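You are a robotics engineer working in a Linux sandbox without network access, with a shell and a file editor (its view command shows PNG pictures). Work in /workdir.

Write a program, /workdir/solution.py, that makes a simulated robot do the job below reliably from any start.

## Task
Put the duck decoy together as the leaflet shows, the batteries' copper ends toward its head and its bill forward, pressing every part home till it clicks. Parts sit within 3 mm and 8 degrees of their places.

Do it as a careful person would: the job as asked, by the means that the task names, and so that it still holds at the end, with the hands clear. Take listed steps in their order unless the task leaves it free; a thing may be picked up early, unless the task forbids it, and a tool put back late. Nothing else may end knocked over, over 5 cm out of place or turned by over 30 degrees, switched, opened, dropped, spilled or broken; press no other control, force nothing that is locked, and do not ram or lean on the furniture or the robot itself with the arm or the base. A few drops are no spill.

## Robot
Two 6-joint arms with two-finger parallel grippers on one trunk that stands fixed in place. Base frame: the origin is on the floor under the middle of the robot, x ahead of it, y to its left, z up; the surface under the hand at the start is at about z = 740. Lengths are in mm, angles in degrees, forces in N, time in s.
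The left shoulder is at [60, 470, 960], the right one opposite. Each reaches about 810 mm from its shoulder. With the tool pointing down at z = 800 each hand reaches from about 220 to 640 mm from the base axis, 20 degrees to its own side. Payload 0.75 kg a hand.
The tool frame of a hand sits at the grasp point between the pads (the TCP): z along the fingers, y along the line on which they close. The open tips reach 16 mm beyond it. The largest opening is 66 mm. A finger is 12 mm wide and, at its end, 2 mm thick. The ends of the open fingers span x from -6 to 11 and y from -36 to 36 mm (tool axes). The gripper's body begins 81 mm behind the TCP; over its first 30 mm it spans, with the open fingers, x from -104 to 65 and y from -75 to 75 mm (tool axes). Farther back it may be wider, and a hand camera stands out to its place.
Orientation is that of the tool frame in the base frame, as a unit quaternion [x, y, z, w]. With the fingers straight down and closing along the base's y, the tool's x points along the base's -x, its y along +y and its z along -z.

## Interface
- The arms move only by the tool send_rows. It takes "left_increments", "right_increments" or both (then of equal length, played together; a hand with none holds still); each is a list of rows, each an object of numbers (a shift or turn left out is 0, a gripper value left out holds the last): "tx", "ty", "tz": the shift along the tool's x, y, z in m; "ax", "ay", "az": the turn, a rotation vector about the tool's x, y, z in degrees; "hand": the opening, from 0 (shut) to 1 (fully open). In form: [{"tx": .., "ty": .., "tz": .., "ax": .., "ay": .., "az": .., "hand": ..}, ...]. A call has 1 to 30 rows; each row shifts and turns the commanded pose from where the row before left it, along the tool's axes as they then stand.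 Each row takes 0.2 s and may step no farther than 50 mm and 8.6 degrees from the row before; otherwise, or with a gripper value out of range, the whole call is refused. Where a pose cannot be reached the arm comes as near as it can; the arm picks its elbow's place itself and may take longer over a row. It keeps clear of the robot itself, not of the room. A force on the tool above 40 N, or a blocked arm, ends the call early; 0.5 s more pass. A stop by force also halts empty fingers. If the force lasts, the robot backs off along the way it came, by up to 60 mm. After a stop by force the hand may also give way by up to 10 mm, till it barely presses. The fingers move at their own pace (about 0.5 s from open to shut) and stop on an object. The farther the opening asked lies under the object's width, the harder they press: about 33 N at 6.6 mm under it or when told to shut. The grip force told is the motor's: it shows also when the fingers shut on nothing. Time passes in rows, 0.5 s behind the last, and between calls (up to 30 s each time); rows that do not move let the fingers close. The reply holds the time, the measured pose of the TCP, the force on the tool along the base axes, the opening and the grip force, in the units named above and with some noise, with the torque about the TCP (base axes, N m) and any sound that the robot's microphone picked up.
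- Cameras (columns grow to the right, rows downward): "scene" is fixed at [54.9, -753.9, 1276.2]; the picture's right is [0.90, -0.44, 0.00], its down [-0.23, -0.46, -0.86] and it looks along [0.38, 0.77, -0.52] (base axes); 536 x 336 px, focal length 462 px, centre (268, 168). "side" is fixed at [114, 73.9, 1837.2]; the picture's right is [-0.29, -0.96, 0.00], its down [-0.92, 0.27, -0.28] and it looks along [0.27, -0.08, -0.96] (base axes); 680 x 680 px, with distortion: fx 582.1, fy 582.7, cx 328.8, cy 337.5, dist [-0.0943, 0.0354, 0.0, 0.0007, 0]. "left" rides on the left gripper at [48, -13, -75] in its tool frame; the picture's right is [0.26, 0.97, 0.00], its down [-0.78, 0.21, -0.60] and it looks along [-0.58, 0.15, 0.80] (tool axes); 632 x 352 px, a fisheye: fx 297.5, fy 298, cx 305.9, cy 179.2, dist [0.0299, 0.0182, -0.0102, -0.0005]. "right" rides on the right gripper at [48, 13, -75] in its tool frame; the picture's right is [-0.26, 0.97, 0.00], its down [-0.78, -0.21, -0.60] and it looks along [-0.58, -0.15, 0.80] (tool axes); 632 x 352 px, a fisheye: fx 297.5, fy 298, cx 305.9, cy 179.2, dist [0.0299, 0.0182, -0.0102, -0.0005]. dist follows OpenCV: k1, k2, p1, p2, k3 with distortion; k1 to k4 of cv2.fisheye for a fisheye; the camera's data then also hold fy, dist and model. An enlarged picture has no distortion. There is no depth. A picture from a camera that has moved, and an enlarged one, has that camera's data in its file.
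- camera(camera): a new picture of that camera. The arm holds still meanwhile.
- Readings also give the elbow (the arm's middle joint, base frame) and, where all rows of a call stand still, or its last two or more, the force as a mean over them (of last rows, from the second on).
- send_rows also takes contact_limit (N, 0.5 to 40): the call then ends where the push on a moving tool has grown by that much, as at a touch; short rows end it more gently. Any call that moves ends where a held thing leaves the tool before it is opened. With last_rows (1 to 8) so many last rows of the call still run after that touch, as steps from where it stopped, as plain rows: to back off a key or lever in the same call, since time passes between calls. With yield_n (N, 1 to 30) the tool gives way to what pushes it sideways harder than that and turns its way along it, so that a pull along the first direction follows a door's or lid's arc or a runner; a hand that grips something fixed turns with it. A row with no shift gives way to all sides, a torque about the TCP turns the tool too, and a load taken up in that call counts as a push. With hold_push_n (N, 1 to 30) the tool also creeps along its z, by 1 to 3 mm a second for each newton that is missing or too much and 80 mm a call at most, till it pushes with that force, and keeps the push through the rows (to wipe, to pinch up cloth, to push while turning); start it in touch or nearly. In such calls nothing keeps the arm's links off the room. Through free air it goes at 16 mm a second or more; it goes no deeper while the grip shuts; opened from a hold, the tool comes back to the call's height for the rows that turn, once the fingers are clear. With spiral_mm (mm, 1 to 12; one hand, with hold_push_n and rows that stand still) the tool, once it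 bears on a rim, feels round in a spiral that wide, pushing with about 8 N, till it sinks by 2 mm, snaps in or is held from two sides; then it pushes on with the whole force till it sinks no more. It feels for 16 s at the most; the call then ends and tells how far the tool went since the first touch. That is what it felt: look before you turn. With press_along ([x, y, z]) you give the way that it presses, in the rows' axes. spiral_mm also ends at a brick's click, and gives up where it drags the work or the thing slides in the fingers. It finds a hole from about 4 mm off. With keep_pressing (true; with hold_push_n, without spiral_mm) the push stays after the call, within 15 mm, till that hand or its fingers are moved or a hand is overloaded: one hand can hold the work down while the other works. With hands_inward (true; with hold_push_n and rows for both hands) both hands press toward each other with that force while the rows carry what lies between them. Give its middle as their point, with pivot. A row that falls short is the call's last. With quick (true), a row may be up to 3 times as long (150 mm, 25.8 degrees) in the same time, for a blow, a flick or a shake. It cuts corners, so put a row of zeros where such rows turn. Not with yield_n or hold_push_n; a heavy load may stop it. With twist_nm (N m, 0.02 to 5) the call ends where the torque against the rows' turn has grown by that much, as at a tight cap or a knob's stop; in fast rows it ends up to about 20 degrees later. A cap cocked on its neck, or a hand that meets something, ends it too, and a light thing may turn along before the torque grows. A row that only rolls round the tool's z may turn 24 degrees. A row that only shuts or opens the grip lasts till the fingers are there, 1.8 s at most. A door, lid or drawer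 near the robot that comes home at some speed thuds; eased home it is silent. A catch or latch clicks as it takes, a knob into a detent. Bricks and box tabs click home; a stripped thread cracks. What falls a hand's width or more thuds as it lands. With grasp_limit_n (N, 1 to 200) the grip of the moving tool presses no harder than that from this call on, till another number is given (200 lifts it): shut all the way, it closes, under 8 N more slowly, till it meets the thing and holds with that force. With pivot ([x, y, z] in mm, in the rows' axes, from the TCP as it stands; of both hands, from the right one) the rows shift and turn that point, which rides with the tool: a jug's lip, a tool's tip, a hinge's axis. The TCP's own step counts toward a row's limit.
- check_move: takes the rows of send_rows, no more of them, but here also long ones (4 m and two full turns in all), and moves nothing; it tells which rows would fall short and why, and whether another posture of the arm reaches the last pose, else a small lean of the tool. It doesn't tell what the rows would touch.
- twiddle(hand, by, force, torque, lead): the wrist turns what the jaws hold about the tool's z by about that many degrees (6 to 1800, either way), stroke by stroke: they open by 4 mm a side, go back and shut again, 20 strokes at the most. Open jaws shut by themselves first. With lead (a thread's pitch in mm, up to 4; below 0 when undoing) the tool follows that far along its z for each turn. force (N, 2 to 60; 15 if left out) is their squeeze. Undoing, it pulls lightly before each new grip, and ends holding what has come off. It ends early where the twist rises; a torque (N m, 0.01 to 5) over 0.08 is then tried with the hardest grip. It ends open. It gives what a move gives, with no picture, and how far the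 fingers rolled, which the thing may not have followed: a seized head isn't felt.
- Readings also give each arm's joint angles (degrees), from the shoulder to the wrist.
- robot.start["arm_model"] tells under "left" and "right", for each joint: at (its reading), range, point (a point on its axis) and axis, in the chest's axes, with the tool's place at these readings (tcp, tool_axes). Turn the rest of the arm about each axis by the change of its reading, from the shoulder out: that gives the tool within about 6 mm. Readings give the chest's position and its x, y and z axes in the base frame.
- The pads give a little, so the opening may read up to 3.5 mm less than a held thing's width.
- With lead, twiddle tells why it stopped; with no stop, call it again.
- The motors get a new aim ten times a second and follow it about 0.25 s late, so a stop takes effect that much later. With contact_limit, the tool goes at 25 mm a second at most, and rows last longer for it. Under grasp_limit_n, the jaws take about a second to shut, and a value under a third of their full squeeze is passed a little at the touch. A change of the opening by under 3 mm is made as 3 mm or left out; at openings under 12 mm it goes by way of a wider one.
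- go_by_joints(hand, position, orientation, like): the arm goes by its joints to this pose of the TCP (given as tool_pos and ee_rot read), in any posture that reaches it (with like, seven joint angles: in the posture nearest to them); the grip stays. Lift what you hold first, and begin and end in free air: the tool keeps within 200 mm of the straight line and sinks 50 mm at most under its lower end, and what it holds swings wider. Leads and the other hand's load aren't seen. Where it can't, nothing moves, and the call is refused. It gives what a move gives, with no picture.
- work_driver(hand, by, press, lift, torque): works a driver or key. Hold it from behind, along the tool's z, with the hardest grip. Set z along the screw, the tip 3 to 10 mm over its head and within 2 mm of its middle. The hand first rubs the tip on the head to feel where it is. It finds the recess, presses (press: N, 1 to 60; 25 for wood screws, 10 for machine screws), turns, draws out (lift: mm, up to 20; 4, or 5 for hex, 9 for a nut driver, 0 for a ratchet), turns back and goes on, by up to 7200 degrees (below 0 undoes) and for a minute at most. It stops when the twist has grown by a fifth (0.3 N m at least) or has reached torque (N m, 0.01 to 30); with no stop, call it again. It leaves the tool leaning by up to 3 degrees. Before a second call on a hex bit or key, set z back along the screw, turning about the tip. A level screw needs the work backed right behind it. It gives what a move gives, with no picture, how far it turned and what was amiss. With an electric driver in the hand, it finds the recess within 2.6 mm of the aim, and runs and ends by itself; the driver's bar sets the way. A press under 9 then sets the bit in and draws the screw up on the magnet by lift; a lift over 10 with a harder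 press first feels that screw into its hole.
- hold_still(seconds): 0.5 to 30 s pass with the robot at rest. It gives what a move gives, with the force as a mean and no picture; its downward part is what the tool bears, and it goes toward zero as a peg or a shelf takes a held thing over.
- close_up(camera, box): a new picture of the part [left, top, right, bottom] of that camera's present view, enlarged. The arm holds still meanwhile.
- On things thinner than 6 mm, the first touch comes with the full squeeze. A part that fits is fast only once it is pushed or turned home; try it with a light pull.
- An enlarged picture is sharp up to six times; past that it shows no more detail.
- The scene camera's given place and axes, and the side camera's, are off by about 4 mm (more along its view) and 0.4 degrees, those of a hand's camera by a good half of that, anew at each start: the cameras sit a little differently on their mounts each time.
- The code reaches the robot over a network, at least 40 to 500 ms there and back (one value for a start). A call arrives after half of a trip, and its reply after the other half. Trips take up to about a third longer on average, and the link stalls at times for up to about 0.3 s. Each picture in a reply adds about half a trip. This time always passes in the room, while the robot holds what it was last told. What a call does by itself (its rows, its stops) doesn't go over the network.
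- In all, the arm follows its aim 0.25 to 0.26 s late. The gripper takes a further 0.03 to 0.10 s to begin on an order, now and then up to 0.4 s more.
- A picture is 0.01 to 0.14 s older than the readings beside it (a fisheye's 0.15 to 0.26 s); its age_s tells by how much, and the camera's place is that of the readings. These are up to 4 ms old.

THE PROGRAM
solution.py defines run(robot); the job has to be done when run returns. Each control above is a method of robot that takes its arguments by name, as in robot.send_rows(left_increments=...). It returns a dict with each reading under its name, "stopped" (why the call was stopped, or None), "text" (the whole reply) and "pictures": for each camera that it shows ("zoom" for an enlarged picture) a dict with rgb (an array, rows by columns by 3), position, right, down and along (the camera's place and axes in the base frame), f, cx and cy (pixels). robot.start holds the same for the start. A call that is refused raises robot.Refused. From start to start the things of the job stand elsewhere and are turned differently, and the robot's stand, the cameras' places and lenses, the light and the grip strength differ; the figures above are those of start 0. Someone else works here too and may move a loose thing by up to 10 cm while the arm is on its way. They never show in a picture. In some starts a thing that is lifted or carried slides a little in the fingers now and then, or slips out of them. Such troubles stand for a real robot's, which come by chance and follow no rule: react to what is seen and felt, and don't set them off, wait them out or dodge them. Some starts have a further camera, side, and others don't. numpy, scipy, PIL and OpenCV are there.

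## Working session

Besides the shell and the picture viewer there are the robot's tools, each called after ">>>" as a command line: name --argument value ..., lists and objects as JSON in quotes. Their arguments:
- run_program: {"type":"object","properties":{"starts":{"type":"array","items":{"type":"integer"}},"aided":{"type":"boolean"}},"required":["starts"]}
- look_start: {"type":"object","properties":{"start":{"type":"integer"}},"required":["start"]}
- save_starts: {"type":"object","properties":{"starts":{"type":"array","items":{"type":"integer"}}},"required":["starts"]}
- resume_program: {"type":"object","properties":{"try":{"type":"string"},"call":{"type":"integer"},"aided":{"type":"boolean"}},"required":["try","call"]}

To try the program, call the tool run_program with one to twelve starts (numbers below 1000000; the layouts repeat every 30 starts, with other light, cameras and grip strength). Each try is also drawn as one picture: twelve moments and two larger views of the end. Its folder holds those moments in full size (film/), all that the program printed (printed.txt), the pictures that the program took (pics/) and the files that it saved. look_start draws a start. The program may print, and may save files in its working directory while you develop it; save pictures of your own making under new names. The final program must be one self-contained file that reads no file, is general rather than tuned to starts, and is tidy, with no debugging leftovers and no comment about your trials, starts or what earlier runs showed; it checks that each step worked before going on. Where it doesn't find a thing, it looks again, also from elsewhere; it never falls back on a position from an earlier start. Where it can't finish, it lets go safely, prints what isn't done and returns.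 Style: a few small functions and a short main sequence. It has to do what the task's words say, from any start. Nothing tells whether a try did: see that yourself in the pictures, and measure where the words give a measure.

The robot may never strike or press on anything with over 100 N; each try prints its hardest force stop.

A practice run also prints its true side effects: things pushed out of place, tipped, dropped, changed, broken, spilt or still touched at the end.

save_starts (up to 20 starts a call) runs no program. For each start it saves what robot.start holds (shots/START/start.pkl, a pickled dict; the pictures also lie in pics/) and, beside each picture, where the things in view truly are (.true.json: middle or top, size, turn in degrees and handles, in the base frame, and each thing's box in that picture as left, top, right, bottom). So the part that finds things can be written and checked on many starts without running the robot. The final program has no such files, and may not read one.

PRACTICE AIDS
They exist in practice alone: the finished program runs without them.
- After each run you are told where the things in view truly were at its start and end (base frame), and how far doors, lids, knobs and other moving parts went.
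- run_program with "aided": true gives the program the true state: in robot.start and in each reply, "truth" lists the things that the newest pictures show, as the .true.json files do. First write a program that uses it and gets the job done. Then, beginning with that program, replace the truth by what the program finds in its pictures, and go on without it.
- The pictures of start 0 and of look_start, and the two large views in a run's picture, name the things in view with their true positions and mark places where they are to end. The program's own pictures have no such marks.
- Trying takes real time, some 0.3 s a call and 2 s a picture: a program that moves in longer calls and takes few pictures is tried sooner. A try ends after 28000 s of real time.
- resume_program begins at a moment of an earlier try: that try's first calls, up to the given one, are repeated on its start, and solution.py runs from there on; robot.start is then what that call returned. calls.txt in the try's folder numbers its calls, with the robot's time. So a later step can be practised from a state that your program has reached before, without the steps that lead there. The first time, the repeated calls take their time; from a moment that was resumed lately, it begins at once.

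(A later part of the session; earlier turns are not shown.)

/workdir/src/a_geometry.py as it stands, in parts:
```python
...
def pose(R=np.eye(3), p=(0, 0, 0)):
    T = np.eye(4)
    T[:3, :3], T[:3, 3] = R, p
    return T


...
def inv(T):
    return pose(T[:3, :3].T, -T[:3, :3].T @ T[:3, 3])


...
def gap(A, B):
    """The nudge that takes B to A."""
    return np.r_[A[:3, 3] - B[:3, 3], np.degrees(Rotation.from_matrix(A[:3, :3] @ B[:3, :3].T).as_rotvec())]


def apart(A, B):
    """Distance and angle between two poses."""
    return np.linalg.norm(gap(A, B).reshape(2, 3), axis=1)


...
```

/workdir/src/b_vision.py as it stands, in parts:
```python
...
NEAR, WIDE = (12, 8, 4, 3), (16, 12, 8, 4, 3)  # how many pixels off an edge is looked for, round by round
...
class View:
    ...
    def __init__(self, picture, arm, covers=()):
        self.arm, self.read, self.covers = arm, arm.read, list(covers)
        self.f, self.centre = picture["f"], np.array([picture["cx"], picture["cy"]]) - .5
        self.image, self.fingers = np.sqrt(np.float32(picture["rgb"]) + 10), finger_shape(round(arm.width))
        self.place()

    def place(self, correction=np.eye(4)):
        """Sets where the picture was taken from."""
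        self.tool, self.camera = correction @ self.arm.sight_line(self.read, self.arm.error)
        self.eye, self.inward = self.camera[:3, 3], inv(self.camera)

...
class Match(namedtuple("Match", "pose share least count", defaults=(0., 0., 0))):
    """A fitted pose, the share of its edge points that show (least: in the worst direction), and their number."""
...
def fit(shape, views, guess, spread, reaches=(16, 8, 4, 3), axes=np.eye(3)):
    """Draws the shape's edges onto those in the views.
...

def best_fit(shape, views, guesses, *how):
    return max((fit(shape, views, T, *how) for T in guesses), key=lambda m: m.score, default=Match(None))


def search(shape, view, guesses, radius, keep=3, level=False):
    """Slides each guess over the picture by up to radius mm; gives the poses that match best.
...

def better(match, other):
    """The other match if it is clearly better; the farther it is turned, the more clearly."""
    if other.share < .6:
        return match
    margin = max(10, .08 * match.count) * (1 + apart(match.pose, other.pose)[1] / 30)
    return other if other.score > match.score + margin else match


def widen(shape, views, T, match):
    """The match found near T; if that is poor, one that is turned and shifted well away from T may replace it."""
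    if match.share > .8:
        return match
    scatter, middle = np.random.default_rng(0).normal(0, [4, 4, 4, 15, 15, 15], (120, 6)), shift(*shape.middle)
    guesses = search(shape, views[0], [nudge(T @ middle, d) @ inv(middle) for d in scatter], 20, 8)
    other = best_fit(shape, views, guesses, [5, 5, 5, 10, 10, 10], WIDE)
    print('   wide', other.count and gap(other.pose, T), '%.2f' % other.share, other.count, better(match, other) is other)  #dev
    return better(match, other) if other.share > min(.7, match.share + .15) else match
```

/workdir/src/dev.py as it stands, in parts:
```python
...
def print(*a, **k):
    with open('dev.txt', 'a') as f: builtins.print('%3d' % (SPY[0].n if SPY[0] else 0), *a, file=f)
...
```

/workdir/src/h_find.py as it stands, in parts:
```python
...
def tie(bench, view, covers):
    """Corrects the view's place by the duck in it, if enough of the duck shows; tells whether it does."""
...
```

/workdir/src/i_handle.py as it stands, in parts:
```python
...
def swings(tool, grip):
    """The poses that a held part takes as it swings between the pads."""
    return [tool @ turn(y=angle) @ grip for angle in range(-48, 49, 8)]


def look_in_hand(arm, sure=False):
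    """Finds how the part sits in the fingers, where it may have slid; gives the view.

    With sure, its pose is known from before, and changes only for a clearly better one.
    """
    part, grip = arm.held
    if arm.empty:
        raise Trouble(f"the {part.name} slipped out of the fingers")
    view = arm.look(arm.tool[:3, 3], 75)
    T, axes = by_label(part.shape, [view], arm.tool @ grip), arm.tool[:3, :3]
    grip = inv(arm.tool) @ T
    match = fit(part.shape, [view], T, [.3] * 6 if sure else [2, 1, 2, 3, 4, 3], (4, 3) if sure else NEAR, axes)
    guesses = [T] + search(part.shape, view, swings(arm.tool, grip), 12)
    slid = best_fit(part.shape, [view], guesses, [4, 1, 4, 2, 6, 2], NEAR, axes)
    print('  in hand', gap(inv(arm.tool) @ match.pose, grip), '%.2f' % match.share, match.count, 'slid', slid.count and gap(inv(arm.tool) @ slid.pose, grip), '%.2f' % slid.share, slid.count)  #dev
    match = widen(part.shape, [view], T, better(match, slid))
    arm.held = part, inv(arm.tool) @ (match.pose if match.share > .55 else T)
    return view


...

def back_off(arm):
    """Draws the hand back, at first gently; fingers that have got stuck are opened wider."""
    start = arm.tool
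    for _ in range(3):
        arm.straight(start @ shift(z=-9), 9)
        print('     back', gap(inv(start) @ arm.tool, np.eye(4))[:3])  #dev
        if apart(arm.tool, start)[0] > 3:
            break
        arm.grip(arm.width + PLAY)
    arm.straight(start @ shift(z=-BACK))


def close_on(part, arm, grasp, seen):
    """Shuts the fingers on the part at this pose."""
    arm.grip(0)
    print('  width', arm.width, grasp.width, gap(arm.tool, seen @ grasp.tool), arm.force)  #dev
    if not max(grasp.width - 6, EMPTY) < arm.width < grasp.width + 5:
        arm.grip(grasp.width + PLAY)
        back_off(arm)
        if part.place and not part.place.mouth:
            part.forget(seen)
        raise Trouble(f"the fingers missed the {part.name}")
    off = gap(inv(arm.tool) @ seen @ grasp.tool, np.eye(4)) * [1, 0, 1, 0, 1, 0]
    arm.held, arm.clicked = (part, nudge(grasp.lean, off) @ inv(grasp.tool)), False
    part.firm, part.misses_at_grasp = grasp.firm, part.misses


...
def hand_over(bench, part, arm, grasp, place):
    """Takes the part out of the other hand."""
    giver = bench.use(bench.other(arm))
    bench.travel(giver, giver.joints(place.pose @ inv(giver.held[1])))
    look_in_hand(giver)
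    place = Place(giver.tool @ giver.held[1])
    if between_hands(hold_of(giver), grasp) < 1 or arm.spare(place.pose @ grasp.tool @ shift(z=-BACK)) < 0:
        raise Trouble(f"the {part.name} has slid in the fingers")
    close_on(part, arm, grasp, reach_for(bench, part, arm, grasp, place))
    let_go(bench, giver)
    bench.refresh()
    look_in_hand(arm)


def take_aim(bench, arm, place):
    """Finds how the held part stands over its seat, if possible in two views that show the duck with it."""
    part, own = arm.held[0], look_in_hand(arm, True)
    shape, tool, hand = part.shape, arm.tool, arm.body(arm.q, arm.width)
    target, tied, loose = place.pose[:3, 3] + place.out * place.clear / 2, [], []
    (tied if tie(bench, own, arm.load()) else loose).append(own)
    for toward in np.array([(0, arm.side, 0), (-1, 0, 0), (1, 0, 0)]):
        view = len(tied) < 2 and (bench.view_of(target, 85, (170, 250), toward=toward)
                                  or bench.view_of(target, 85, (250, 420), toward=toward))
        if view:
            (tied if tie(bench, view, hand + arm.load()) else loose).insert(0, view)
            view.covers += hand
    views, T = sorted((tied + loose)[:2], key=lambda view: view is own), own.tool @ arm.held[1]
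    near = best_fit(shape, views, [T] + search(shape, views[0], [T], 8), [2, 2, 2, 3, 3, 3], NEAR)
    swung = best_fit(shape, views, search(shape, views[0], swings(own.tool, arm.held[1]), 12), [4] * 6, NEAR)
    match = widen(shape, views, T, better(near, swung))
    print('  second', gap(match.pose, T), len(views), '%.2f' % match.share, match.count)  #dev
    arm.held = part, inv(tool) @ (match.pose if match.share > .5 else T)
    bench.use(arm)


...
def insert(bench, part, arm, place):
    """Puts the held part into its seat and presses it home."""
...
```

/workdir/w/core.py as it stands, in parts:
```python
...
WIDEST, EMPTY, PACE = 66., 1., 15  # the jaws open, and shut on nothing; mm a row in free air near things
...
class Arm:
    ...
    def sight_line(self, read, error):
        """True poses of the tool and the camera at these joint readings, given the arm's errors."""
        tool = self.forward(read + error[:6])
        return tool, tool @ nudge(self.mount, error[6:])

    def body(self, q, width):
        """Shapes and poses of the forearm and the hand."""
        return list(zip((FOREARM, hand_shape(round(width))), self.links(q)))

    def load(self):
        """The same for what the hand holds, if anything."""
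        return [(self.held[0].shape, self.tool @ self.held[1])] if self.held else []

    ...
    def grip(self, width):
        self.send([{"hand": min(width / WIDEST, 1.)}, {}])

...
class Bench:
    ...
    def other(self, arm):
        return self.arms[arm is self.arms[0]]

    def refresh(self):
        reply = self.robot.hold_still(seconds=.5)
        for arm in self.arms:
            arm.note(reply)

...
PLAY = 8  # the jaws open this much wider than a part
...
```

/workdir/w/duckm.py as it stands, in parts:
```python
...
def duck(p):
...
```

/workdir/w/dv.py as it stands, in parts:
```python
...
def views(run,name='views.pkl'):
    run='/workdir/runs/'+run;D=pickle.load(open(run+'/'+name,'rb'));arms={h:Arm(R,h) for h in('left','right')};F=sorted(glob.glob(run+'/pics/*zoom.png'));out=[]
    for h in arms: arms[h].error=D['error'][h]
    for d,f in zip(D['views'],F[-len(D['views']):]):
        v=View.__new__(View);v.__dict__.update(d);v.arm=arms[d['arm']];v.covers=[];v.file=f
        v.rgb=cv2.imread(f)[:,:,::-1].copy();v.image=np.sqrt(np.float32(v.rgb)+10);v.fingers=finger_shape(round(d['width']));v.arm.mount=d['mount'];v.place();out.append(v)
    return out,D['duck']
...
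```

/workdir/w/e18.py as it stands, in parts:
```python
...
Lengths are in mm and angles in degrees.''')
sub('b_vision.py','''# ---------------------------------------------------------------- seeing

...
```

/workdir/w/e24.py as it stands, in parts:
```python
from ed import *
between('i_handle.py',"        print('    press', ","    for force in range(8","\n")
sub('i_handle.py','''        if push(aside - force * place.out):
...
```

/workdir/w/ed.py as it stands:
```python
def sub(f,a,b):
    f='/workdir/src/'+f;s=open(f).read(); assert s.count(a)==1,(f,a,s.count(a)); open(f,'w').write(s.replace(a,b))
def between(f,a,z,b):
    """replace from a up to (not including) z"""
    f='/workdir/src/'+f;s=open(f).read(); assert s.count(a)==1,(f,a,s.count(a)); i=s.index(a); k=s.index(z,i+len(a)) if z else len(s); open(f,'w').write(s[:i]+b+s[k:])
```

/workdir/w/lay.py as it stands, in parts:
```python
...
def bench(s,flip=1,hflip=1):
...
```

```bash
cd /workdir/src; cat h_find.py f_parts.py; cat dev.py x5.py res.sh; cat ../w/ed.py ../w/creep.py
```

```text
# ---------------------------------------------------------------- finding the parts

ON_TABLE = [8, 8, 2, 4, 4, 10]  # how far off a guess at a lying part may be
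# Where a dropped part may catch, in the duck's frame: in or on its body, and in the crack at the table's right end.
DUCK_TOP = np.array([(-80, -40, -35), (110, 40, 10)])
CRACK = [np.array([(x, -485, TABLE - 25), (x + 180, -470, TABLE - 5)]) for x in (-150, 30)]


def table_grid(bench):
    x, y = np.mgrid[-200:380:4, -450:480:4]
    return carry(bench.duck, np.stack([x, y, 0 * x + TABLE + 14], axis=-1))


def seen_cells(view, grid):
    return cv2.erode(np.uint8(view.shows(grid.reshape(-1, 3))).reshape(grid.shape[:2]), np.ones((3, 3))) > 0


def blobs(bench, view, part):
    """The points over the table where the view shows a patch of the part's colour and size."""
    grid = table_grid(bench)
    seen = seen_cells(view, grid) & ((grid[..., 1] - bench.duck[1, 3]) * part.side >= 0)
    if not seen.any():
        return []
    colour = view.colours(grid)
    strength = np.clip((colour - np.median(colour[seen], axis=0)) @ part.tint, 0, 25 / part.shape.radius) * seen
    xx, xy, yy = (gaussian_filter(strength, part.shape.radius / 12, order=d) for d in ((2, 0), (1, 1), (0, 2)))
    roundness = -(xx + yy) - np.hypot(xx - yy, 2 * xy)
    peaks = (roundness == cv2.dilate(roundness, np.ones((11, 11)))) & (roundness > roundness.max() / 5)
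    return grid[peaks][np.argsort(-roundness[peaks])[:5]]


def shown(view, shape, T):
    """The share of a shape that lies open to the view."""
    return 0. if T is None else view.shows(carry(T, shape.skin())).mean()


def has_room(bench, part, T):
    """Whether the part can lie at this pose without reaching deep into something else."""
    skin, middle = carry(T, part.shape.skin()), carry(T, [part.shape.middle])
    return all(shape.distance(at, skin, 0) > -8 and shape.distance(at, middle, 2) > 1 for shape, at in bench.things())


def by_label(shape, views, T):
    """The pose T; but the receiver, alike on four sides, is turned where T has its label on a plain yellow one."""
    if shape is not RECEIVER:
        return T
    case = best_fit(CASE, views[:1], [T] + search(CASE, views[0], [T], 8), [3] * 6, NEAR)
    sides, plain = np.array([turn(x=angle) for angle in range(0, 360, 90)]), np.array([-.5, 0, -.1, 0])
    for view, (k, side) in product(views, enumerate(case.pose @ sides)):
        spots = carry(side, box((-2, 0, 2), (-6.5, -4, 4, 6.5), [12.5]))
        if case.share > .7 and unit(view.eye - spots[0]) @ side[:3, 2] > .2:
            plain[k] += np.mean(view.shows(spots) * np.where(view.colours(spots[None]) @ [1, 0, -1] > .35, 1, -.2))
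    if plain.argmin(): print('   label turned', plain, '%.2f' % case.share)  #dev
    return T @ sides[plain.argmin()]


def recognise(bench, part, views, point, radius):
    """The match in the first view for the part lying within radius of a point; all views have a say in it."""
    guesses = [shift(*point[:2], bench.table) @ turn(z=yaw) @ rest for rest in part.rests for yaw in range(0, 360, 10)]
    matches = [fit(part.shape, views[:1], T, ON_TABLE) for T in search(part.shape, views[0], guesses, radius, 10, True)]
    match = max(matches, default=Match(None),
                key=lambda m: m.score + sum(fit(part.shape, [v], m.pose, [3] * 6).score for v in views[1:]))
    if part.shape is RECEIVER and match.count:
        return fit(RECEIVER, views[:1], by_label(RECEIVER, views, match.pose), ON_TABLE)
    return match


def inspect(bench, part, view, point):
    """Looks at what may be the part from near by, till it is plain how it lies; tells whether it is the part."""
    views, radius, toward = [view], part.shape.radius, np.zeros(3)
    match = recognise(bench, part, views, point, 10 + radius / 2)
    if match.share < .75 or shown(view, part.shape, match.pose) < .45:
        return False
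    print('  blob', part.name, point - bench.duck[:3, 3], '%.2f %.2f' % match[1:3], match.count)  #dev
    for _ in range(4):
        if part.shape is RECEIVER:  # only its label tells which way round it is
            toward = unit((match.pose[:3, 2] + bench.random.normal(0, .1, 3)) * [1, 1, 0])
            plain = any(unit(v.eye - match.pose[:3, 3]) @ match.pose[:3, 2] > .25 for v in views[:-1])
        else:
            plain = match.least > .75 and shown(views[0], part.shape, match.pose) > .8
            plain = plain and (len(views) > 1 or part.lost_at is None)
        point = carry(match.pose, part.shape.middle)
        near = None if plain else bench.view_of(point, radius + 40, (170 + radius, 230 + radius), [part], toward)
        if near is None:
            break
        views.insert(0, near)
        match = recognise(bench, part, views, point, 15)
        print('    near', gap(match.pose, bench.duck) if match.count else None, '%.2f %.2f' % match[1:3], match.count)  #dev
        if match.share < .65 or match.least < .4 and shown(near, part.shape, match.pose) > .8:
            return False
    if (plain or len(views) > 1) and match.least > .6 and has_room(bench, part, match.pose):
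        part.place = Place(match.pose)
    return bool(part.place)


def find_leaflet(bench):
    """Finds where the leaflet stands; till then the arms keep out of every place where it may stand."""
    guesses = [bench.duck @ shift(185, y, TABLE) @ turn(z=yaw) for y in (-70, 0, 70) for yaw in range(-12, 13, 3)]
    views = []
    for y in (200, -200) * 3:
        views += filter(None, [bench.view_of(carry(bench.duck, (140, y, TABLE)), 240, (350, 440))])
        found = [T for view in views for T in search(LEAFLET, view, guesses, 70, 2, level=True)]
        found = [T @ shift(y=along) for T in found for along in range(-60, 61, 15)]
        match = best_fit(LEAFLET, views, found, [10, 10, 1, .2, .3, 4], (20, 14, 10))
        print('  leaflet', match.count and gap(match.pose, bench.duck), '%.2f' % match.share, match.count)  #dev
        if len(views) > 1 and match.share > .7 and match.count > 150:
            bench.leaflet = match.pose
            return


def survey(bench, parts, count=30):
    """Looks at what has been seen least of the table, first where one was lost; tells whether these parts are found."""
    grid = table_grid(bench)

    def around(point, radius):
        return np.exp(-np.sum((grid - point)[..., :2] ** 2, axis=2) / radius ** 2)

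    unseen = .05 + around(carry(bench.duck, (30, -270, 0)), 250) + around(carry(bench.duck, (30, 270, 0)), 250)
    unseen += sum(20 * around(part.lost_at, 100) for part in parts if part.lost_at is not None)
    for shape, T in bench.things()[:2]:
        unseen *= 1 - .9 * shape.hides(T, T[:3, 3] + 1000 * UP, grid.reshape(-1, 3)).reshape(unseen.shape)
    for _ in range(count):
        target = grid.reshape(-1, 3)[gaussian_filter(unseen, 14, mode="constant").argmax()]
        unseen *= 1 - .6 * around(target, 90)
        view = bench.view_of(target, 240, (330, 440))
        print('  survey', (target - bench.duck[:3, 3])[:2], view and view.arm.name)  #dev
        if view:
            unseen *= 1 - .85 * cv2.erode(np.float32(seen_cells(view, grid)), np.ones((9, 9)))
            for part in sorted(parts, key=lambda p: -p.shape.radius):
                view.covers = bench.things()
                if part.place is None:
                    any(inspect(bench, part, view, point) for point in blobs(bench, view, part))
        if all(part.place for part in parts):
            return True
    return False


def duck_in(bench, view, covers):
    """The match for the duck in a view, where these things and the parts may cover it."""
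    view.covers = bench.things()[2:] + covers
    match = fit(DUCK, [view], bench.duck, [1.5, 1.5, 1, .2, .2, .3], (10, 5, 3))
    view.covers = bench.things()
    return match


def tie(bench, view, covers):
    """Corrects the view's place by the duck in it, if enough of the duck shows; tells whether it does."""
    duck = duck_in(bench, view, covers)
    print('  duck', gap(duck.pose, bench.duck), '%.2f' % duck.share, duck.count)  #dev
    shows = duck.share > .6 and duck.count > 28
    view.place(bench.duck @ inv(duck.pose) if shows else np.eye(4))
    return shows


def any_way_round(bench, part, views, low, high):
    """Matches for the part lying any way round within these bounds in the duck's frame, the best first."""
    shape, random, matches = part.shape, bench.random, []
    guesses = [bench.duck @ shift(*random.uniform(low, high)) @ turn(z=random.uniform(0, 360))
               @ turn(*random.normal(0, tilt, 2)) @ part.rests[k % len(part.rests)]
               for k, tilt in product(range(800), (12, 60))]
    for view in views:
        view.covers = []
        found = search(shape, view, guesses, 15 + shape.radius, 30)
        view.covers = bench.things()
        found = [fit(shape, [view], T, [8, 8, 12, 10, 10, 10], WIDE) for T in found]
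        for match in sorted(found, key=lambda m: -m.score)[:5]:
            ray = unit(carry(match.pose, shape.middle) - view.eye)
            matches += [fit(shape, views, shift(*ray * far) @ match.pose, [6] * 6, NEAR) for far in range(-24, 25, 8)]
    return sorted(matches, key=lambda m: -m.score)


def search_in(bench, part, low, high):
    """Looks from fore and aft for a part that has fallen in between these bounds; it must hide the duck behind it."""
    target, radius = carry(bench.duck, (low + high) / 2), np.linalg.norm(high - low) / 2 + 40
    views = [bench.view_of(target, radius, (300, 380), toward=np.array([x, 0, 1.2])) for x in (.6, -.6)]
    views = [view for view in views if view]
    for view in views:
        tie(bench, view, [])

    def showing_through(T):
        return sum(duck_in(bench, view, []).score - duck_in(bench, view, [(part.shape, T)]).score for view in views)

    for match in any_way_round(bench, part, views, low, high):
        if (match.share > .62 and match.least > .45 and match.count > 50 and has_room(bench, part, match.pose)
                and showing_through(match.pose) < 5):
            print('  on duck', gap(match.pose, bench.duck), '%.2f %.2f' % match[1:3], match.count)  #dev
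            sunk = max(bench.table - carry(match.pose, part.shape.points)[:, 2].min(), 0)
            part.place = Place(by_label(part.shape, views, match.pose), UP, 0, BACK + sunk / 2)
            break
    return bool(part.place)


def find_again(bench, part):
    """Looks for a missing part on the table, on the duck and in the crack, again and again from other places."""
    over_duck = part.lost_at is not None and np.all(
        abs(carry(inv(bench.duck), part.lost_at) - [20, 0, 300]) < [140, 70, 340])
    return any(count and survey(bench, [part], count) or search_in(bench, part, *DUCK_TOP)
               or count > 4 and part.shape is HEAD and any(search_in(bench, part, *bounds) for bounds in CRACK)
               for count in (0 if over_duck else 3, 4, 8, 30))


# ---------------------------------------------------------------- the parts

FAN = [turn(y=pitch) for pitch in range(-45, 46, 15)]
PLAY = 8  # the jaws open this much wider than a part
# tool is in the part's frame and includes lean, which the jaws square up. Only a firm grasp serves for fitting.
Grasp = namedtuple("Grasp", "tool width firm risk lean", defaults=(0, np.eye(4)))
# Where a part can be. In a seat, out leads out of it; the part is past its mouth, and then clear, so far out.
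Place = namedtuple("Place", "pose out mouth clear", defaults=(UP, 0, 0))


def grasps(frames, reach, width, firm=True, risk=0):
    """The fingers come down each frame's z and close along its y, with their tips so far past its origin."""
    return [Grasp(F @ turn(y=180) @ turn(z=flip) @ shift(-2.3, 0, reach - 16), width, firm, risk)
            for F in frames for flip in (0, 180)]


class Part:
    """A part with its grasps, its poses at rest on the table, and the turns that leave it the same (twins).

    If it has a top, the shut fingers can press it home there.
    """

    def __init__(self, name, shape, tint, holds, rests, seat, twins=(np.eye(4),), top=None, side=0):
        self.name, self.shape, self.tint, self.seat, self.twins = name, shape, tint, seat, np.array(twins)
        self.grasps = [g for g in holds if shape.distance(inv(g.tool), hand_points(g.width + PLAY), 2) >= 1.8]
        self.pokes = [g for lean, yaw in product((0, 15, 30, 45), range(0, 360, 45)) if top
                      for g in grasps([shift(z=top) @ turn(z=yaw) @ turn(x=lean)], 0, 0, risk=lean / 4)]
        rests = [T @ shift(*-shape.middle) for T in rests]
        self.rests = [shift(z=-carry(T, shape.points)[:, 2].min()) @ T for T in rests]
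        self.side, self.place, self.lost_at, self.firm, self.home = side, None, None, True, False
        self.misses = self.misses_at_grasp = 0

    def forget(self, T):
        """Marks the part as one to be looked for, first round this pose."""
        self.place, self.lost_at = None, T[:3, 3]


def battery(x, slant=0.):
    """With a slant it comes down toward the contact ahead of it."""
    holds = grasps(FAN, 6, 26) + grasps([turn(z=90) @ F for F in FAN], 6, 50, False)
    holds += grasps([shift(x=18 * end) @ turn(y=pitch * end)
                     for end in (1, -1) for pitch in range(-45, 91, 15)], 5, 26, False)
    seat = Place(shift(x, 0, -16.6), unit(np.array([-slant, 0, 1])), 24, 48)
    return Part("battery", BATTERY, DARK, holds, [np.eye(4)], seat,
                [turn(x=roll) for roll in (0, 180, 135, -135, 90, -90, 10, -10, 20, -20)], 12.9)


def receiver():
    holds = grasps([shift(z=z) @ turn(y=pitch) for z in (1, 5) for pitch in range(-135, 136, 15)], 2, 26)
    holds += grasps([turn(y=face) @ turn(z=90) @ F for face in (-90, 90) for F in FAN], 2, 25, False)
    holds += grasps([turn(z=90) @ turn(y=pitch) for pitch in range(0, 360, 45)], -2, 14, False)
    return Part("receiver", RECEIVER, YELLOW, holds, [turn(y=90), turn(), turn(x=90), turn(x=180)],
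                Place(shift(-56.8, 0, -21.5), UP, 11, 52), [np.eye(4), turn(z=180)], 12.5)


def hatch():
    holds = [g for (yaw, width), F in product(((0, 12), (90, 47)), FAN)
             for g in grasps([shift(z=12) @ turn(z=yaw) @ F], 4.5, width, risk=20 * (1 - F[2, 2]))]
    holds += grasps([turn(y=180) @ shift(x, 0, 3.5) @ F for x in (-40, 0, 40) for F in FAN[1:-1]], 1, 60, False)
    return Part("hatch", HATCH, DARK, holds, [turn(), turn(x=153), turn(x=180)], Place(np.eye(4), UP, 7, 30),
                [np.eye(4), turn(z=180)], 18)


def head():
    neck = [shift(z=9.5) @ turn(z=side * around) @ turn(y=90 - min(rise, (around - 80) * .8))
            for side in (1, -1) for around in (60, 75, 90, 100, 110, 120, 135, 150) for rise in (-40, -20, 0, 20, 40)]
    holds = grasps(np.unique(neck, axis=0), 6, 35) + grasps([shift(6, 0, 40) @ F for F in FAN], 10, 41, True, 2)
    holds += grasps([shift(z=9.5) @ turn(y=-90) @ F for F in FAN[1:-1]], 6, 35, True, 10)
    holds += grasps([shift(46, 0, 34.4) @ turn(y=14) @ turn(x=side * roll) @ F
                     for side in (1, -1) for roll in (70, 90, 110) for F in FAN], 6, 15, False, 10)
    return Part("head", HEAD, GREEN, holds, [turn(x=87), turn(x=-87)], Place(shift(107, 0, 1.8), UP, 16, 36), top=62.3)


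def wing(side):
    """The leaflet shows the left wing (side 1) brown side up, and the right one white side up."""
    hub = [shift(y=19) @ turn(y=roll) @ turn(x=pitch) @ turn(z=90)
           for roll in range(0, 360, 15) for pitch in (-30, -15, 0, 15) if abs(roll % 180 - 90) > 20]
    blade = [shift(x, 100) @ turn(y=np.sign(x) * 90) @ turn(z=90) @ F for x in (-26, 26) for F in FAN]
    seat = Place(shift(37.2, side * 72.4, -41.8) @ turn(x=90 - side * 90), np.array([0, side, 0.]), 17, 36)
    holds = grasps(hub, 9, 15) + grasps([F for F in hub if abs(F[2, 2]) > .9], 5, 15) + grasps(blade, 8, 4, False)
    return Part("wing", WING, PAPER, holds, [turn(), turn(y=180)], seat, side=side)


# ---------------------------------------------------------------- development only
import pickle, time
np.set_printoptions(precision=1, suppress=True, linewidth=220)
import builtins, sys, traceback
SPY = [None]
def print(*a, **k):
    with open('dev.txt', 'a') as f: builtins.print('%3d' % (SPY[0].n if SPY[0] else 0), *a, file=f)
class Spy:
    def __init__(s, robot):
        s.robot, s.start, s.Refused, s.log, s.n, s.t0, s.last = robot, robot.start, robot.Refused, [], 0, time.time(), robot.start
        s.truth = robot.start.get('truth'); SPY[0] = s
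    def __getattr__(s, name):
        def call(**k):
            r = getattr(s.robot, name)(**k); s.n += 1
            d = {a: b for a, b in r.items() if a not in ('pictures',)}
            d['call'], d['args'], d['n'] = name, k, s.n
            s.log.append(d)
            if 'time_s' in r: s.last = r
            if r.get('heard') or r.get('stopped'): print('      **', r.get('heard'), str(r.get('stopped'))[:70], [v for k, v in r.items() if 'since the first' in k])
            if r.get('truth'): s.truth = r['truth']
            return r
        return call
    def save(s):
        pickle.dump(s.log, open('log.pkl', 'wb')); print('calls', s.n, 'real %.0f s' % (time.time() - s.t0), 'robot', s.last['time_s'])
VIEWS = []
_look = Arm.look
def look(self, point, radius, covers=()):
    v = _look(self, point, radius, covers); v.n = self.robot.n; v.width = self.width; v.tag = TAG[0]; v.fits = {}
    VIEWS.append(dict(n=v.n, arm=v.arm.name, read=v.read, mount=v.arm.mount, f=v.f, centre=v.centre, width=v.width, tag=v.tag, fits=v.fits)); return v
Arm.look = look
TAG = ['']
_fit = fit
def fit(shape, views, *a, **k):
    m = _fit(shape, views, *a, **k)
    for v in views:
        if m.count and hasattr(v, 'n'):
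            best = v.__dict__.setdefault('fits', {}); name = next(n for n in ('DUCK','HEAD','HATCH','WING','BATTERY','RECEIVER','LEAFLET','CASE') if globals()[n] is shape)
            if name not in best or m.score > best[name][1]: best[name] = (v.inward @ m.pose, m.score)
    return m
def dump_views(bench, name='views.pkl'):
    pickle.dump(dict(duck=bench.duck, error={a.name: a.error for a in bench.arms},
        views=VIEWS), open(name, 'wb'))
def save_state(b, name):
    pickle.dump(dict(duck=b.duck, leaflet=b.leaflet, arms=[dict(error=a.error, aim=a.aim, trim=a.trim, held=a.held and (b.parts.index(a.held[0]), a.held[1])) for a in b.arms], n=b.robot.n,
        parts=[dict(place=p.place and tuple(p.place), home=p.home, firm=p.firm) for p in b.parts]), open(name + '.pkl', 'wb'))
    print('STATE', name, 'call', b.robot.n, 'time', b.robot.last['time_s'], 'real %.0f' % (time.time() - b.robot.t0))
def load_state(b, name):
    D = pickle.load(open(name, 'rb')); b.duck, b.leaflet = D['duck'], D.get('leaflet'); b.robot.n += D['n']
    for p, d in zip(b.parts, D['parts']):
        if 'place' in d: p.__dict__.update(d); p.place = p.place and Place(*p.place)
    for a, d in zip(b.arms, D['arms']):
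        a.__dict__.update(d); a.held = a.held and (b.parts[a.held[0]], a.held[1])
def start(robot):
    return Bench(Spy(robot), all_parts())
def show(b):
    for p in b.parts: print(' ', p.name, p.place and gap(p.place.pose, b.duck))
def said(r):
    t = r['text']; return ' | '.join(l for l in t.split('\n') if not l.startswith(('left', 'right', 'chest', 'time_s', 'truth')))[:400]
def tell(robot, name):
    return [(t['centre'], t['yaw'], t['tilt']) for t in robot.truth or [] if name in t['name']]
BENCH = []
_run = run
def run(robot):
    try: _run(Spy(robot))
    except Exception: print(traceback.format_exc()); builtins.print('CRASH')
    finally:
        b = BENCH[0]; b.robot.save(); dump_views(b); builtins.print([p.name for p in b.parts if not p.home])
#!/bin/bash
cd /workdir/src; echo "STATE = '/workdir/runs/$1/$2.pkl'" > state.py; ./build.sh state.py x2.py; python3 -c "
import pickle;print('call',pickle.load(open('/workdir/runs/$1/$2.pkl','rb'))['n'])"
def sub(f,a,b):
    f='/workdir/src/'+f;s=open(f).read(); assert s.count(a)==1,(f,a,s.count(a)); open(f,'w').write(s.replace(a,b))
def between(f,a,z,b):
    """replace from a up to (not including) z"""
    f='/workdir/src/'+f;s=open(f).read(); assert s.count(a)==1,(f,a,s.count(a)); i=s.index(a); k=s.index(z,i+len(a)) if z else len(s); open(f,'w').write(s[:i]+b+s[k:])
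import sys,glob,pickle,re,numpy as np
out=[]
for t in sys.argv[1:]:
  for f in sorted(glob.glob(f'/workdir/runs/{t}_start*/log.pkl')):
    L=pickle.load(open(f,'rb')); V={v['n']:v for v in pickle.load(open(f.replace('log.pkl','views.pkl'),'rb'))['views']}
    dev=open(f.replace('log.pkl','dev.txt')).read().split('\n'); own=None
    for l in dev:
        if ' in hand ' in l: own=int(l.split()[0])
        m=re.search(r'(\d+) +second .*\] (\d) (\S+)',l)
        if m and own and int(m[1])>own:
            n=int(m[1]); h=V[own]['arm']
            P=[(d['n'],np.array(d[h+'_tool_pos'])) for d in L if own-1<=d['n']<=n and h+'_tool_pos' in d]
            out.append((np.linalg.norm(P[-1][1]-P[0][1]),f.split('/')[3],own,h,(P[-1][1]-P[0][1]).round(1),m[3]))
d=np.array([o[0] for o in out]); print(len(d),np.percentile(d,[50,90,99]).round(1))
for o in sorted(out,key=lambda o:-o[0])[:14]: print(*o[1:])
```

```bash
cd /workdir/w; python3 creep.py 048 049 | head -8; cat > cr2.py <<'E'
import sys,pickle,numpy as np
L=pickle.load(open(f'/workdir/runs/{sys.argv[1]}/log.pkl','rb')); a,b,h=int(sys.argv[2]),int(sys.argv[3]),sys.argv[4]
for d in L:
    if a<=d['n']<=b: print(d['n'],d['call'],[k for k in d['args'] if 'incr' in k] or d['args'].get('hand') or d['args'].get('camera'),d.get('time_s'),d.get(h+'_tool_pos'))
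E
```

```text
134 [1.7 3.  4.5]
049_start137 549 left [ 0.6 -0.3  6.1] 0.50
048_start136 541 right [-1.9 -0.8 -4.1] 0.95
048_start130 481 left [-0.1  1.1 -4.3] 0.55
049_start137 571 left [-1.3  0.  -4.2] 0.52
049_start141 375 left [-0.8  1.6  4. ] 0.57
048_start132 496 right [-1.4  0.5  4.1] 0.75
048_start134 436 left [-0.1  1.4 -4. ] 0.60
```

```bash
cd /workdir/w; python3 cr2.py 049_start137 545 560 left; echo; python3 cr2.py 048_start136 537 552 right; echo; python3 cr2.py 048_start130 477 490 left; echo;  python3 cr2.py 049_start141 371 385 left
```

```text
545 send_rows ['left_increments'] 1272.0 [519.2, -113.4, 902.7]
546 hold_still None 1273.1 [519.3, -113.4, 902.7]
547 go_by_joints left 1274.2 [519.1, -113.7, 901.3]
548 send_rows ['left_increments'] 1276.0 [518.6, -114.6, 932.1]
549 close_up left None None
550 go_by_joints right 1278.8 [519.0, -114.7, 934.5]
551 send_rows ['right_increments'] 1284.1 [519.2, -114.9, 938.2]
552 close_up right None None
553 go_by_joints right 1288.1 [519.3, -115.0, 940.4]
554 send_rows ['right_increments'] 1293.4 [519.4, -115.1, 942.7]
555 send_rows ['left_increments'] 1295.2 [514.9, -114.7, 905.6]
556 send_rows ['left_increments'] 1296.4 [515.0, -113.8, 906.3]
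557 send_rows ['left_increments'] 1297.8 [515.8, -112.5, 903.5]
558 send_rows ['left_increments'] 1299.4 [517.1, -113.7, 901.6]
559 send_rows ['left_increments'] 1304.9 [517.2, -114.3, 896.0]
560 go_by_joints left 1305.7 [517.2, -114.2, 896.1]

537 send_rows ['left_increments'] 1187.2 [333.5, -147.9, 829.2]
538 go_by_joints right 1188.1 [333.5, -147.9, 829.2]
539 send_rows ['right_increments'] 1196.4 [486.6, -133.1, 846.4]
540 send_rows ['right_increments'] 1199.9 [448.5, -17.7, 835.3]
541 close_up right None None
542 go_by_joints left 1202.5 [448.0, -18.0, 834.4]
543 send_rows ['left_increments'] 1208.9 [446.9, -18.4, 832.3]
544 close_up left None None
545 go_by_joints left 1211.8 [446.8, -18.4, 831.7]
546 send_rows ['left_increments'] 1213.7 [446.6, -18.5, 831.2]
547 close_up left None None
548 go_by_joints left 1215.6 [446.4, -18.5, 830.9]
549 send_rows ['left_increments'] 1221.0 [446.1, -18.8, 829.9]
550 send_rows ['right_increments'] 1222.7 [449.2, -5.5, 834.3]
551 send_rows ['right_increments'] 1224.0 [449.3, -4.7, 834.7]
552 send_rows ['right_increments'] 1225.3 [450.0, -2.6, 837.2]

477 send_rows ['right_increments'] 1130.2 [421.5, -39.5, 901.3]
478 go_by_joints left 1131.2 [421.6, -39.6, 901.3]
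479 send_rows ['left_increments'] 1139.4 [512.9, 50.5, 962.4]
480 send_rows ['left_increments'] 1142.2 [531.8, 91.6, 949.2]
481 close_up left None None
482 go_by_joints right 1146.6 [531.8, 92.1, 947.3]
483 send_rows ['right_increments'] 1151.1 [531.8, 92.6, 945.8]
484 close_up right None None
485 go_by_joints right 1153.9 [531.7, 92.6, 945.3]
486 send_rows ['right_increments'] 1155.5 [531.7, 92.7, 944.9]
487 close_up right None None
488 go_by_joints right 1160.4 [531.8, 93.3, 943.9]
489 send_rows ['right_increments'] 1165.1 [532.0, 93.2, 943.5]
490 send_rows ['left_increments'] 1166.5 [531.4, 92.6, 939.0]

371 send_rows ['right_increments'] 779.6 [436.8, 35.7, 876.8]
372 go_by_joints left 780.4 [436.8, 35.7, 876.8]
373 send_rows ['left_increments'] 788.8 [581.5, 223.7, 956.1]
374 send_rows ['left_increments'] 790.1 [576.8, 244.2, 947.5]
375 close_up left None None
376 go_by_joints right 793.2 [576.4, 244.6, 947.8]
377 send_rows ['right_increments'] 799.6 [576.2, 245.2, 948.8]
378 close_up right None None
379 go_by_joints right 801.0 [576.1, 245.2, 949.0]
380 send_rows ['right_increments'] 807.7 [576.0, 245.4, 950.4]
381 send_rows ['right_increments'] 811.7 [576.0, 245.8, 951.5]
382 close_up right None None
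383 go_by_joints right 815.7 [576.0, 246.1, 952.3]
384 send_rows ['right_increments'] 822.4 [576.0, 245.6, 953.5]
385 send_rows ['right_increments'] 824.8 [576.0, 245.7, 953.9]
```

```bash
cd /workdir; mkdir -p old/src_049; cp src/*.py old/src_049/; grep -n "\.place(\|better(\|best_fit(" src/[a-j]_*.py | cut -c1-150; cd w; cat > e50.py <<'E'
from ed import *
# 3: views follow the holder's creep
sub('b_vision.py','''        self.place()

    def place(self, correction=np.eye(4)):
        """Sets where the picture was taken from."""
        self.tool, self.camera = correction @ self.arm.sight_line(self.read, self.arm.error)
''','''        self.tool, self.camera = arm.sight_line(arm.read, arm.error)
        self.move(np.eye(4))

    def move(self, correction):
        """Corrects where the picture was taken from."""
        self.tool, self.camera = correction @ self.tool, correction @ self.camera
''')
sub('h_find.py',"view.place(bench.duck @ inv(duck.pose) if shows else np.eye(4))","view.move(bench.duck @ inv(duck.pose) if shows else np.eye(4))")
sub('i_handle.py','''            (tied if tie(bench, view, hand + arm.load()) else loose).insert(0, view)
            view.covers += hand
''','''            bench.refresh()
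            (tied if tie(bench, view, arm.body(arm.q, arm.width) + arm.load()) else loose).insert(0, view)
            view.move(tool @ inv(arm.tool))  # the waiting hand has crept on since its own view
            view.covers += hand
''')
# 2: choose among all fits
sub('b_vision.py','''def best_fit(shape, views, guesses, *how):
    return max((fit(shape, views, T, *how) for T in guesses), key=lambda m: m.score, default=Match(None))
''','''def fits(shape, views, guesses, *how):
    return [fit(shape, views, T, *how) for T in guesses]


def best_fit(shape, views, guesses, *how):
    return max(fits(shape, views, guesses, *how), key=lambda m: m.score, default=Match(None))
''')
between('b_vision.py','def better(match, other):','def widen','''def better(T, match, others, share=.6):
    """The match found near T, or another that is clearly better; the farther it is turned from T, the more clearly."""
    def merit(m):
        return m.score - max(10, .08 * match.count) * ((m is not match) + apart(m.pose, T)[1] / 30)

    return max([match] + [m for m in others if m.share > max(share, .6)], key=merit)


''')
between('b_vision.py','    other = best_fit(shape, views, guesses, [5, 5, 5, 10, 10, 10], WIDE)',None,'''    other = better(T, match, fits(shape, views, guesses, [5, 5, 5, 10, 10, 10], WIDE), min(.7, match.share + .15))
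    print('   wide', other.count and gap(other.pose, T), '%.2f' % other.share, other.count, other is not match)  #dev
    return other
''')
between('i_handle.py','    slid = best_fit(part.shape, [view], guesses, [4, 1, 4, 2, 6, 2], NEAR, axes)','    arm.held = part, inv(arm.tool) @ (match.pose if match.share > .55','''    slid = better(T, match, fits(part.shape, [view], guesses, [4, 1, 4, 2, 6, 2], NEAR, axes))
    print('  in hand', gap(inv(arm.tool) @ match.pose, grip), '%.2f' % match.share, match.count, 'slid', slid is not match and (gap(inv(arm.tool) @ slid.pose, grip), '%.2f' % slid.share, slid.count))  #dev
    match = widen(part.shape, [view], T, slid)
''')
sub('i_handle.py','''    swung = best_fit(shape, views, search(shape, views[0], swings(own.tool, arm.held[1]), 12), [4] * 6, NEAR)
    match = widen(shape, views, T, better(near, swung))
''','''    swung = fits(shape, views, search(shape, views[0], swings(own.tool, arm.held[1]), 12), [4] * 6, NEAR)
    match = widen(shape, views, T, better(T, near, swung))
''')
# 1: no shutting when blocked
between('i_handle.py','''    """Shuts the fingers on the part at this pose."""''','        back_off(arm)\n        if part.place and not part.place.mouth','''    """Shuts the fingers on the part at this pose, but not if they have come down on something short of it."""
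    there = apart(arm.tool, seen @ grasp.tool)[0] < (8 if np.linalg.norm(arm.force) < 12 else 5)
    if there:
        arm.grip(0)
    print('  width', arm.width, grasp.width, gap(arm.tool, seen @ grasp.tool), arm.force, there)  #dev
    if not (there and max(grasp.width - 6, EMPTY) < arm.width < grasp.width + 5):
        arm.grip(max(arm.width, grasp.width + PLAY))
''')
E
python3 e50.py; cd ../src; grep -n "\.place(" *.py ../w/off.py; grep -n "fits" dev.py | head -3; ./build.sh x5.py; grep -n "^def apart" -A4 a_geometry.py; grep -n "in hand\|wide\|second\|caught\|hatch" ../runs/049_start137/dev.txt | sed -n 1,200p | awk '$2>=490 && $2<=600' | cut -c1-200 | head -30
```

```text
src/b_vision.py:20:        self.place()
src/b_vision.py:99:def best_fit(shape, views, guesses, *how):
src/b_vision.py:141:def better(match, other):
src/b_vision.py:155:    other = best_fit(shape, views, guesses, [5, 5, 5, 10, 10, 10], WIDE)
src/b_vision.py:156:    print('   wide', other.count and gap(other.pose, T), '%.2f' % other.share, other.count, better(match, other) is other)  #dev
src/b_vision.py:157:    return better(match, other) if other.share > min(.7, match.share + .15) else match
src/e_bench.py:166:                match = best_fit(DUCK, [view], search(DUCK, view, shown, 70, 8), [20, 20, 20, 5, 5, 5])
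src/e_bench.py:179:        match = best_fit(DUCK, [view], found, [10, 10, 10, 4, 4, 4])
src/h_find.py:49:    case = best_fit(CASE, views[:1], [T] + search(CASE, views[0], [T], 8), [3] * 6, NEAR)
src/h_find.py:106:        match = best_fit(LEAFLET, views, found, [10, 10, 1, .2, .3, 4], (20, 14, 10))
src/h_find.py:153:    view.place(bench.duck @ inv(duck.pose) if shows else np.eye(4))
src/i_handle.py:11:        match = best_fit(shape, [view], [place.pose] + search(shape, view, [place.pose], 6), [2] * 6, NEAR)
src/i_handle.py:16:        match = best_fit(shape, [view], guesses, np.r_[4, 4, 2, 3 + 3 * np.abs(place.out)])
src/i_handle.py:40:    slid = best_fit(part.shape, [view], guesses, [4, 1, 4, 2, 6, 2], NEAR, axes)
src/i_handle.py:42:    match = widen(part.shape, [view], T, better(match, slid))
src/i_handle.py:156:    near = best_fit(shape, views, [T] + search(shape, views[0], [T], 8), [2, 2, 2, 3, 3, 3], NEAR)
src/i_handle.py:157:    swung = best_fit(shape, views, search(shape, views[0], swings(own.tool, arm.held[1]), 12), [4] * 6, NEAR)
src/i_handle.py:158:    match = widen(shape, views, T, better(near, swung))
30:    v = _look(self, point, radius, covers); v.n = self.robot.n; v.width = self.width; v.tag = TAG[0]; v.fits = {}
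31:    VIEWS.append(dict(n=v.n, arm=v.arm.name, read=v.read, mount=v.arm.mount, f=v.f, centre=v.centre, width=v.width, tag=v.tag, fits=v.fits)); return v
39:            best = v.__dict__.setdefault('fits', {}); name = next(n for n in ('DUCK','HEAD','HATCH','WING','BATTERY','RECEIVER','LEAFLET','CASE') if globals()[n] is shape)
75:def apart(A, B):
76-    """Distance and angle between two poses."""
77-    return np.linalg.norm(gap(A, B).reshape(2, 3), axis=1)
78-
79-
```

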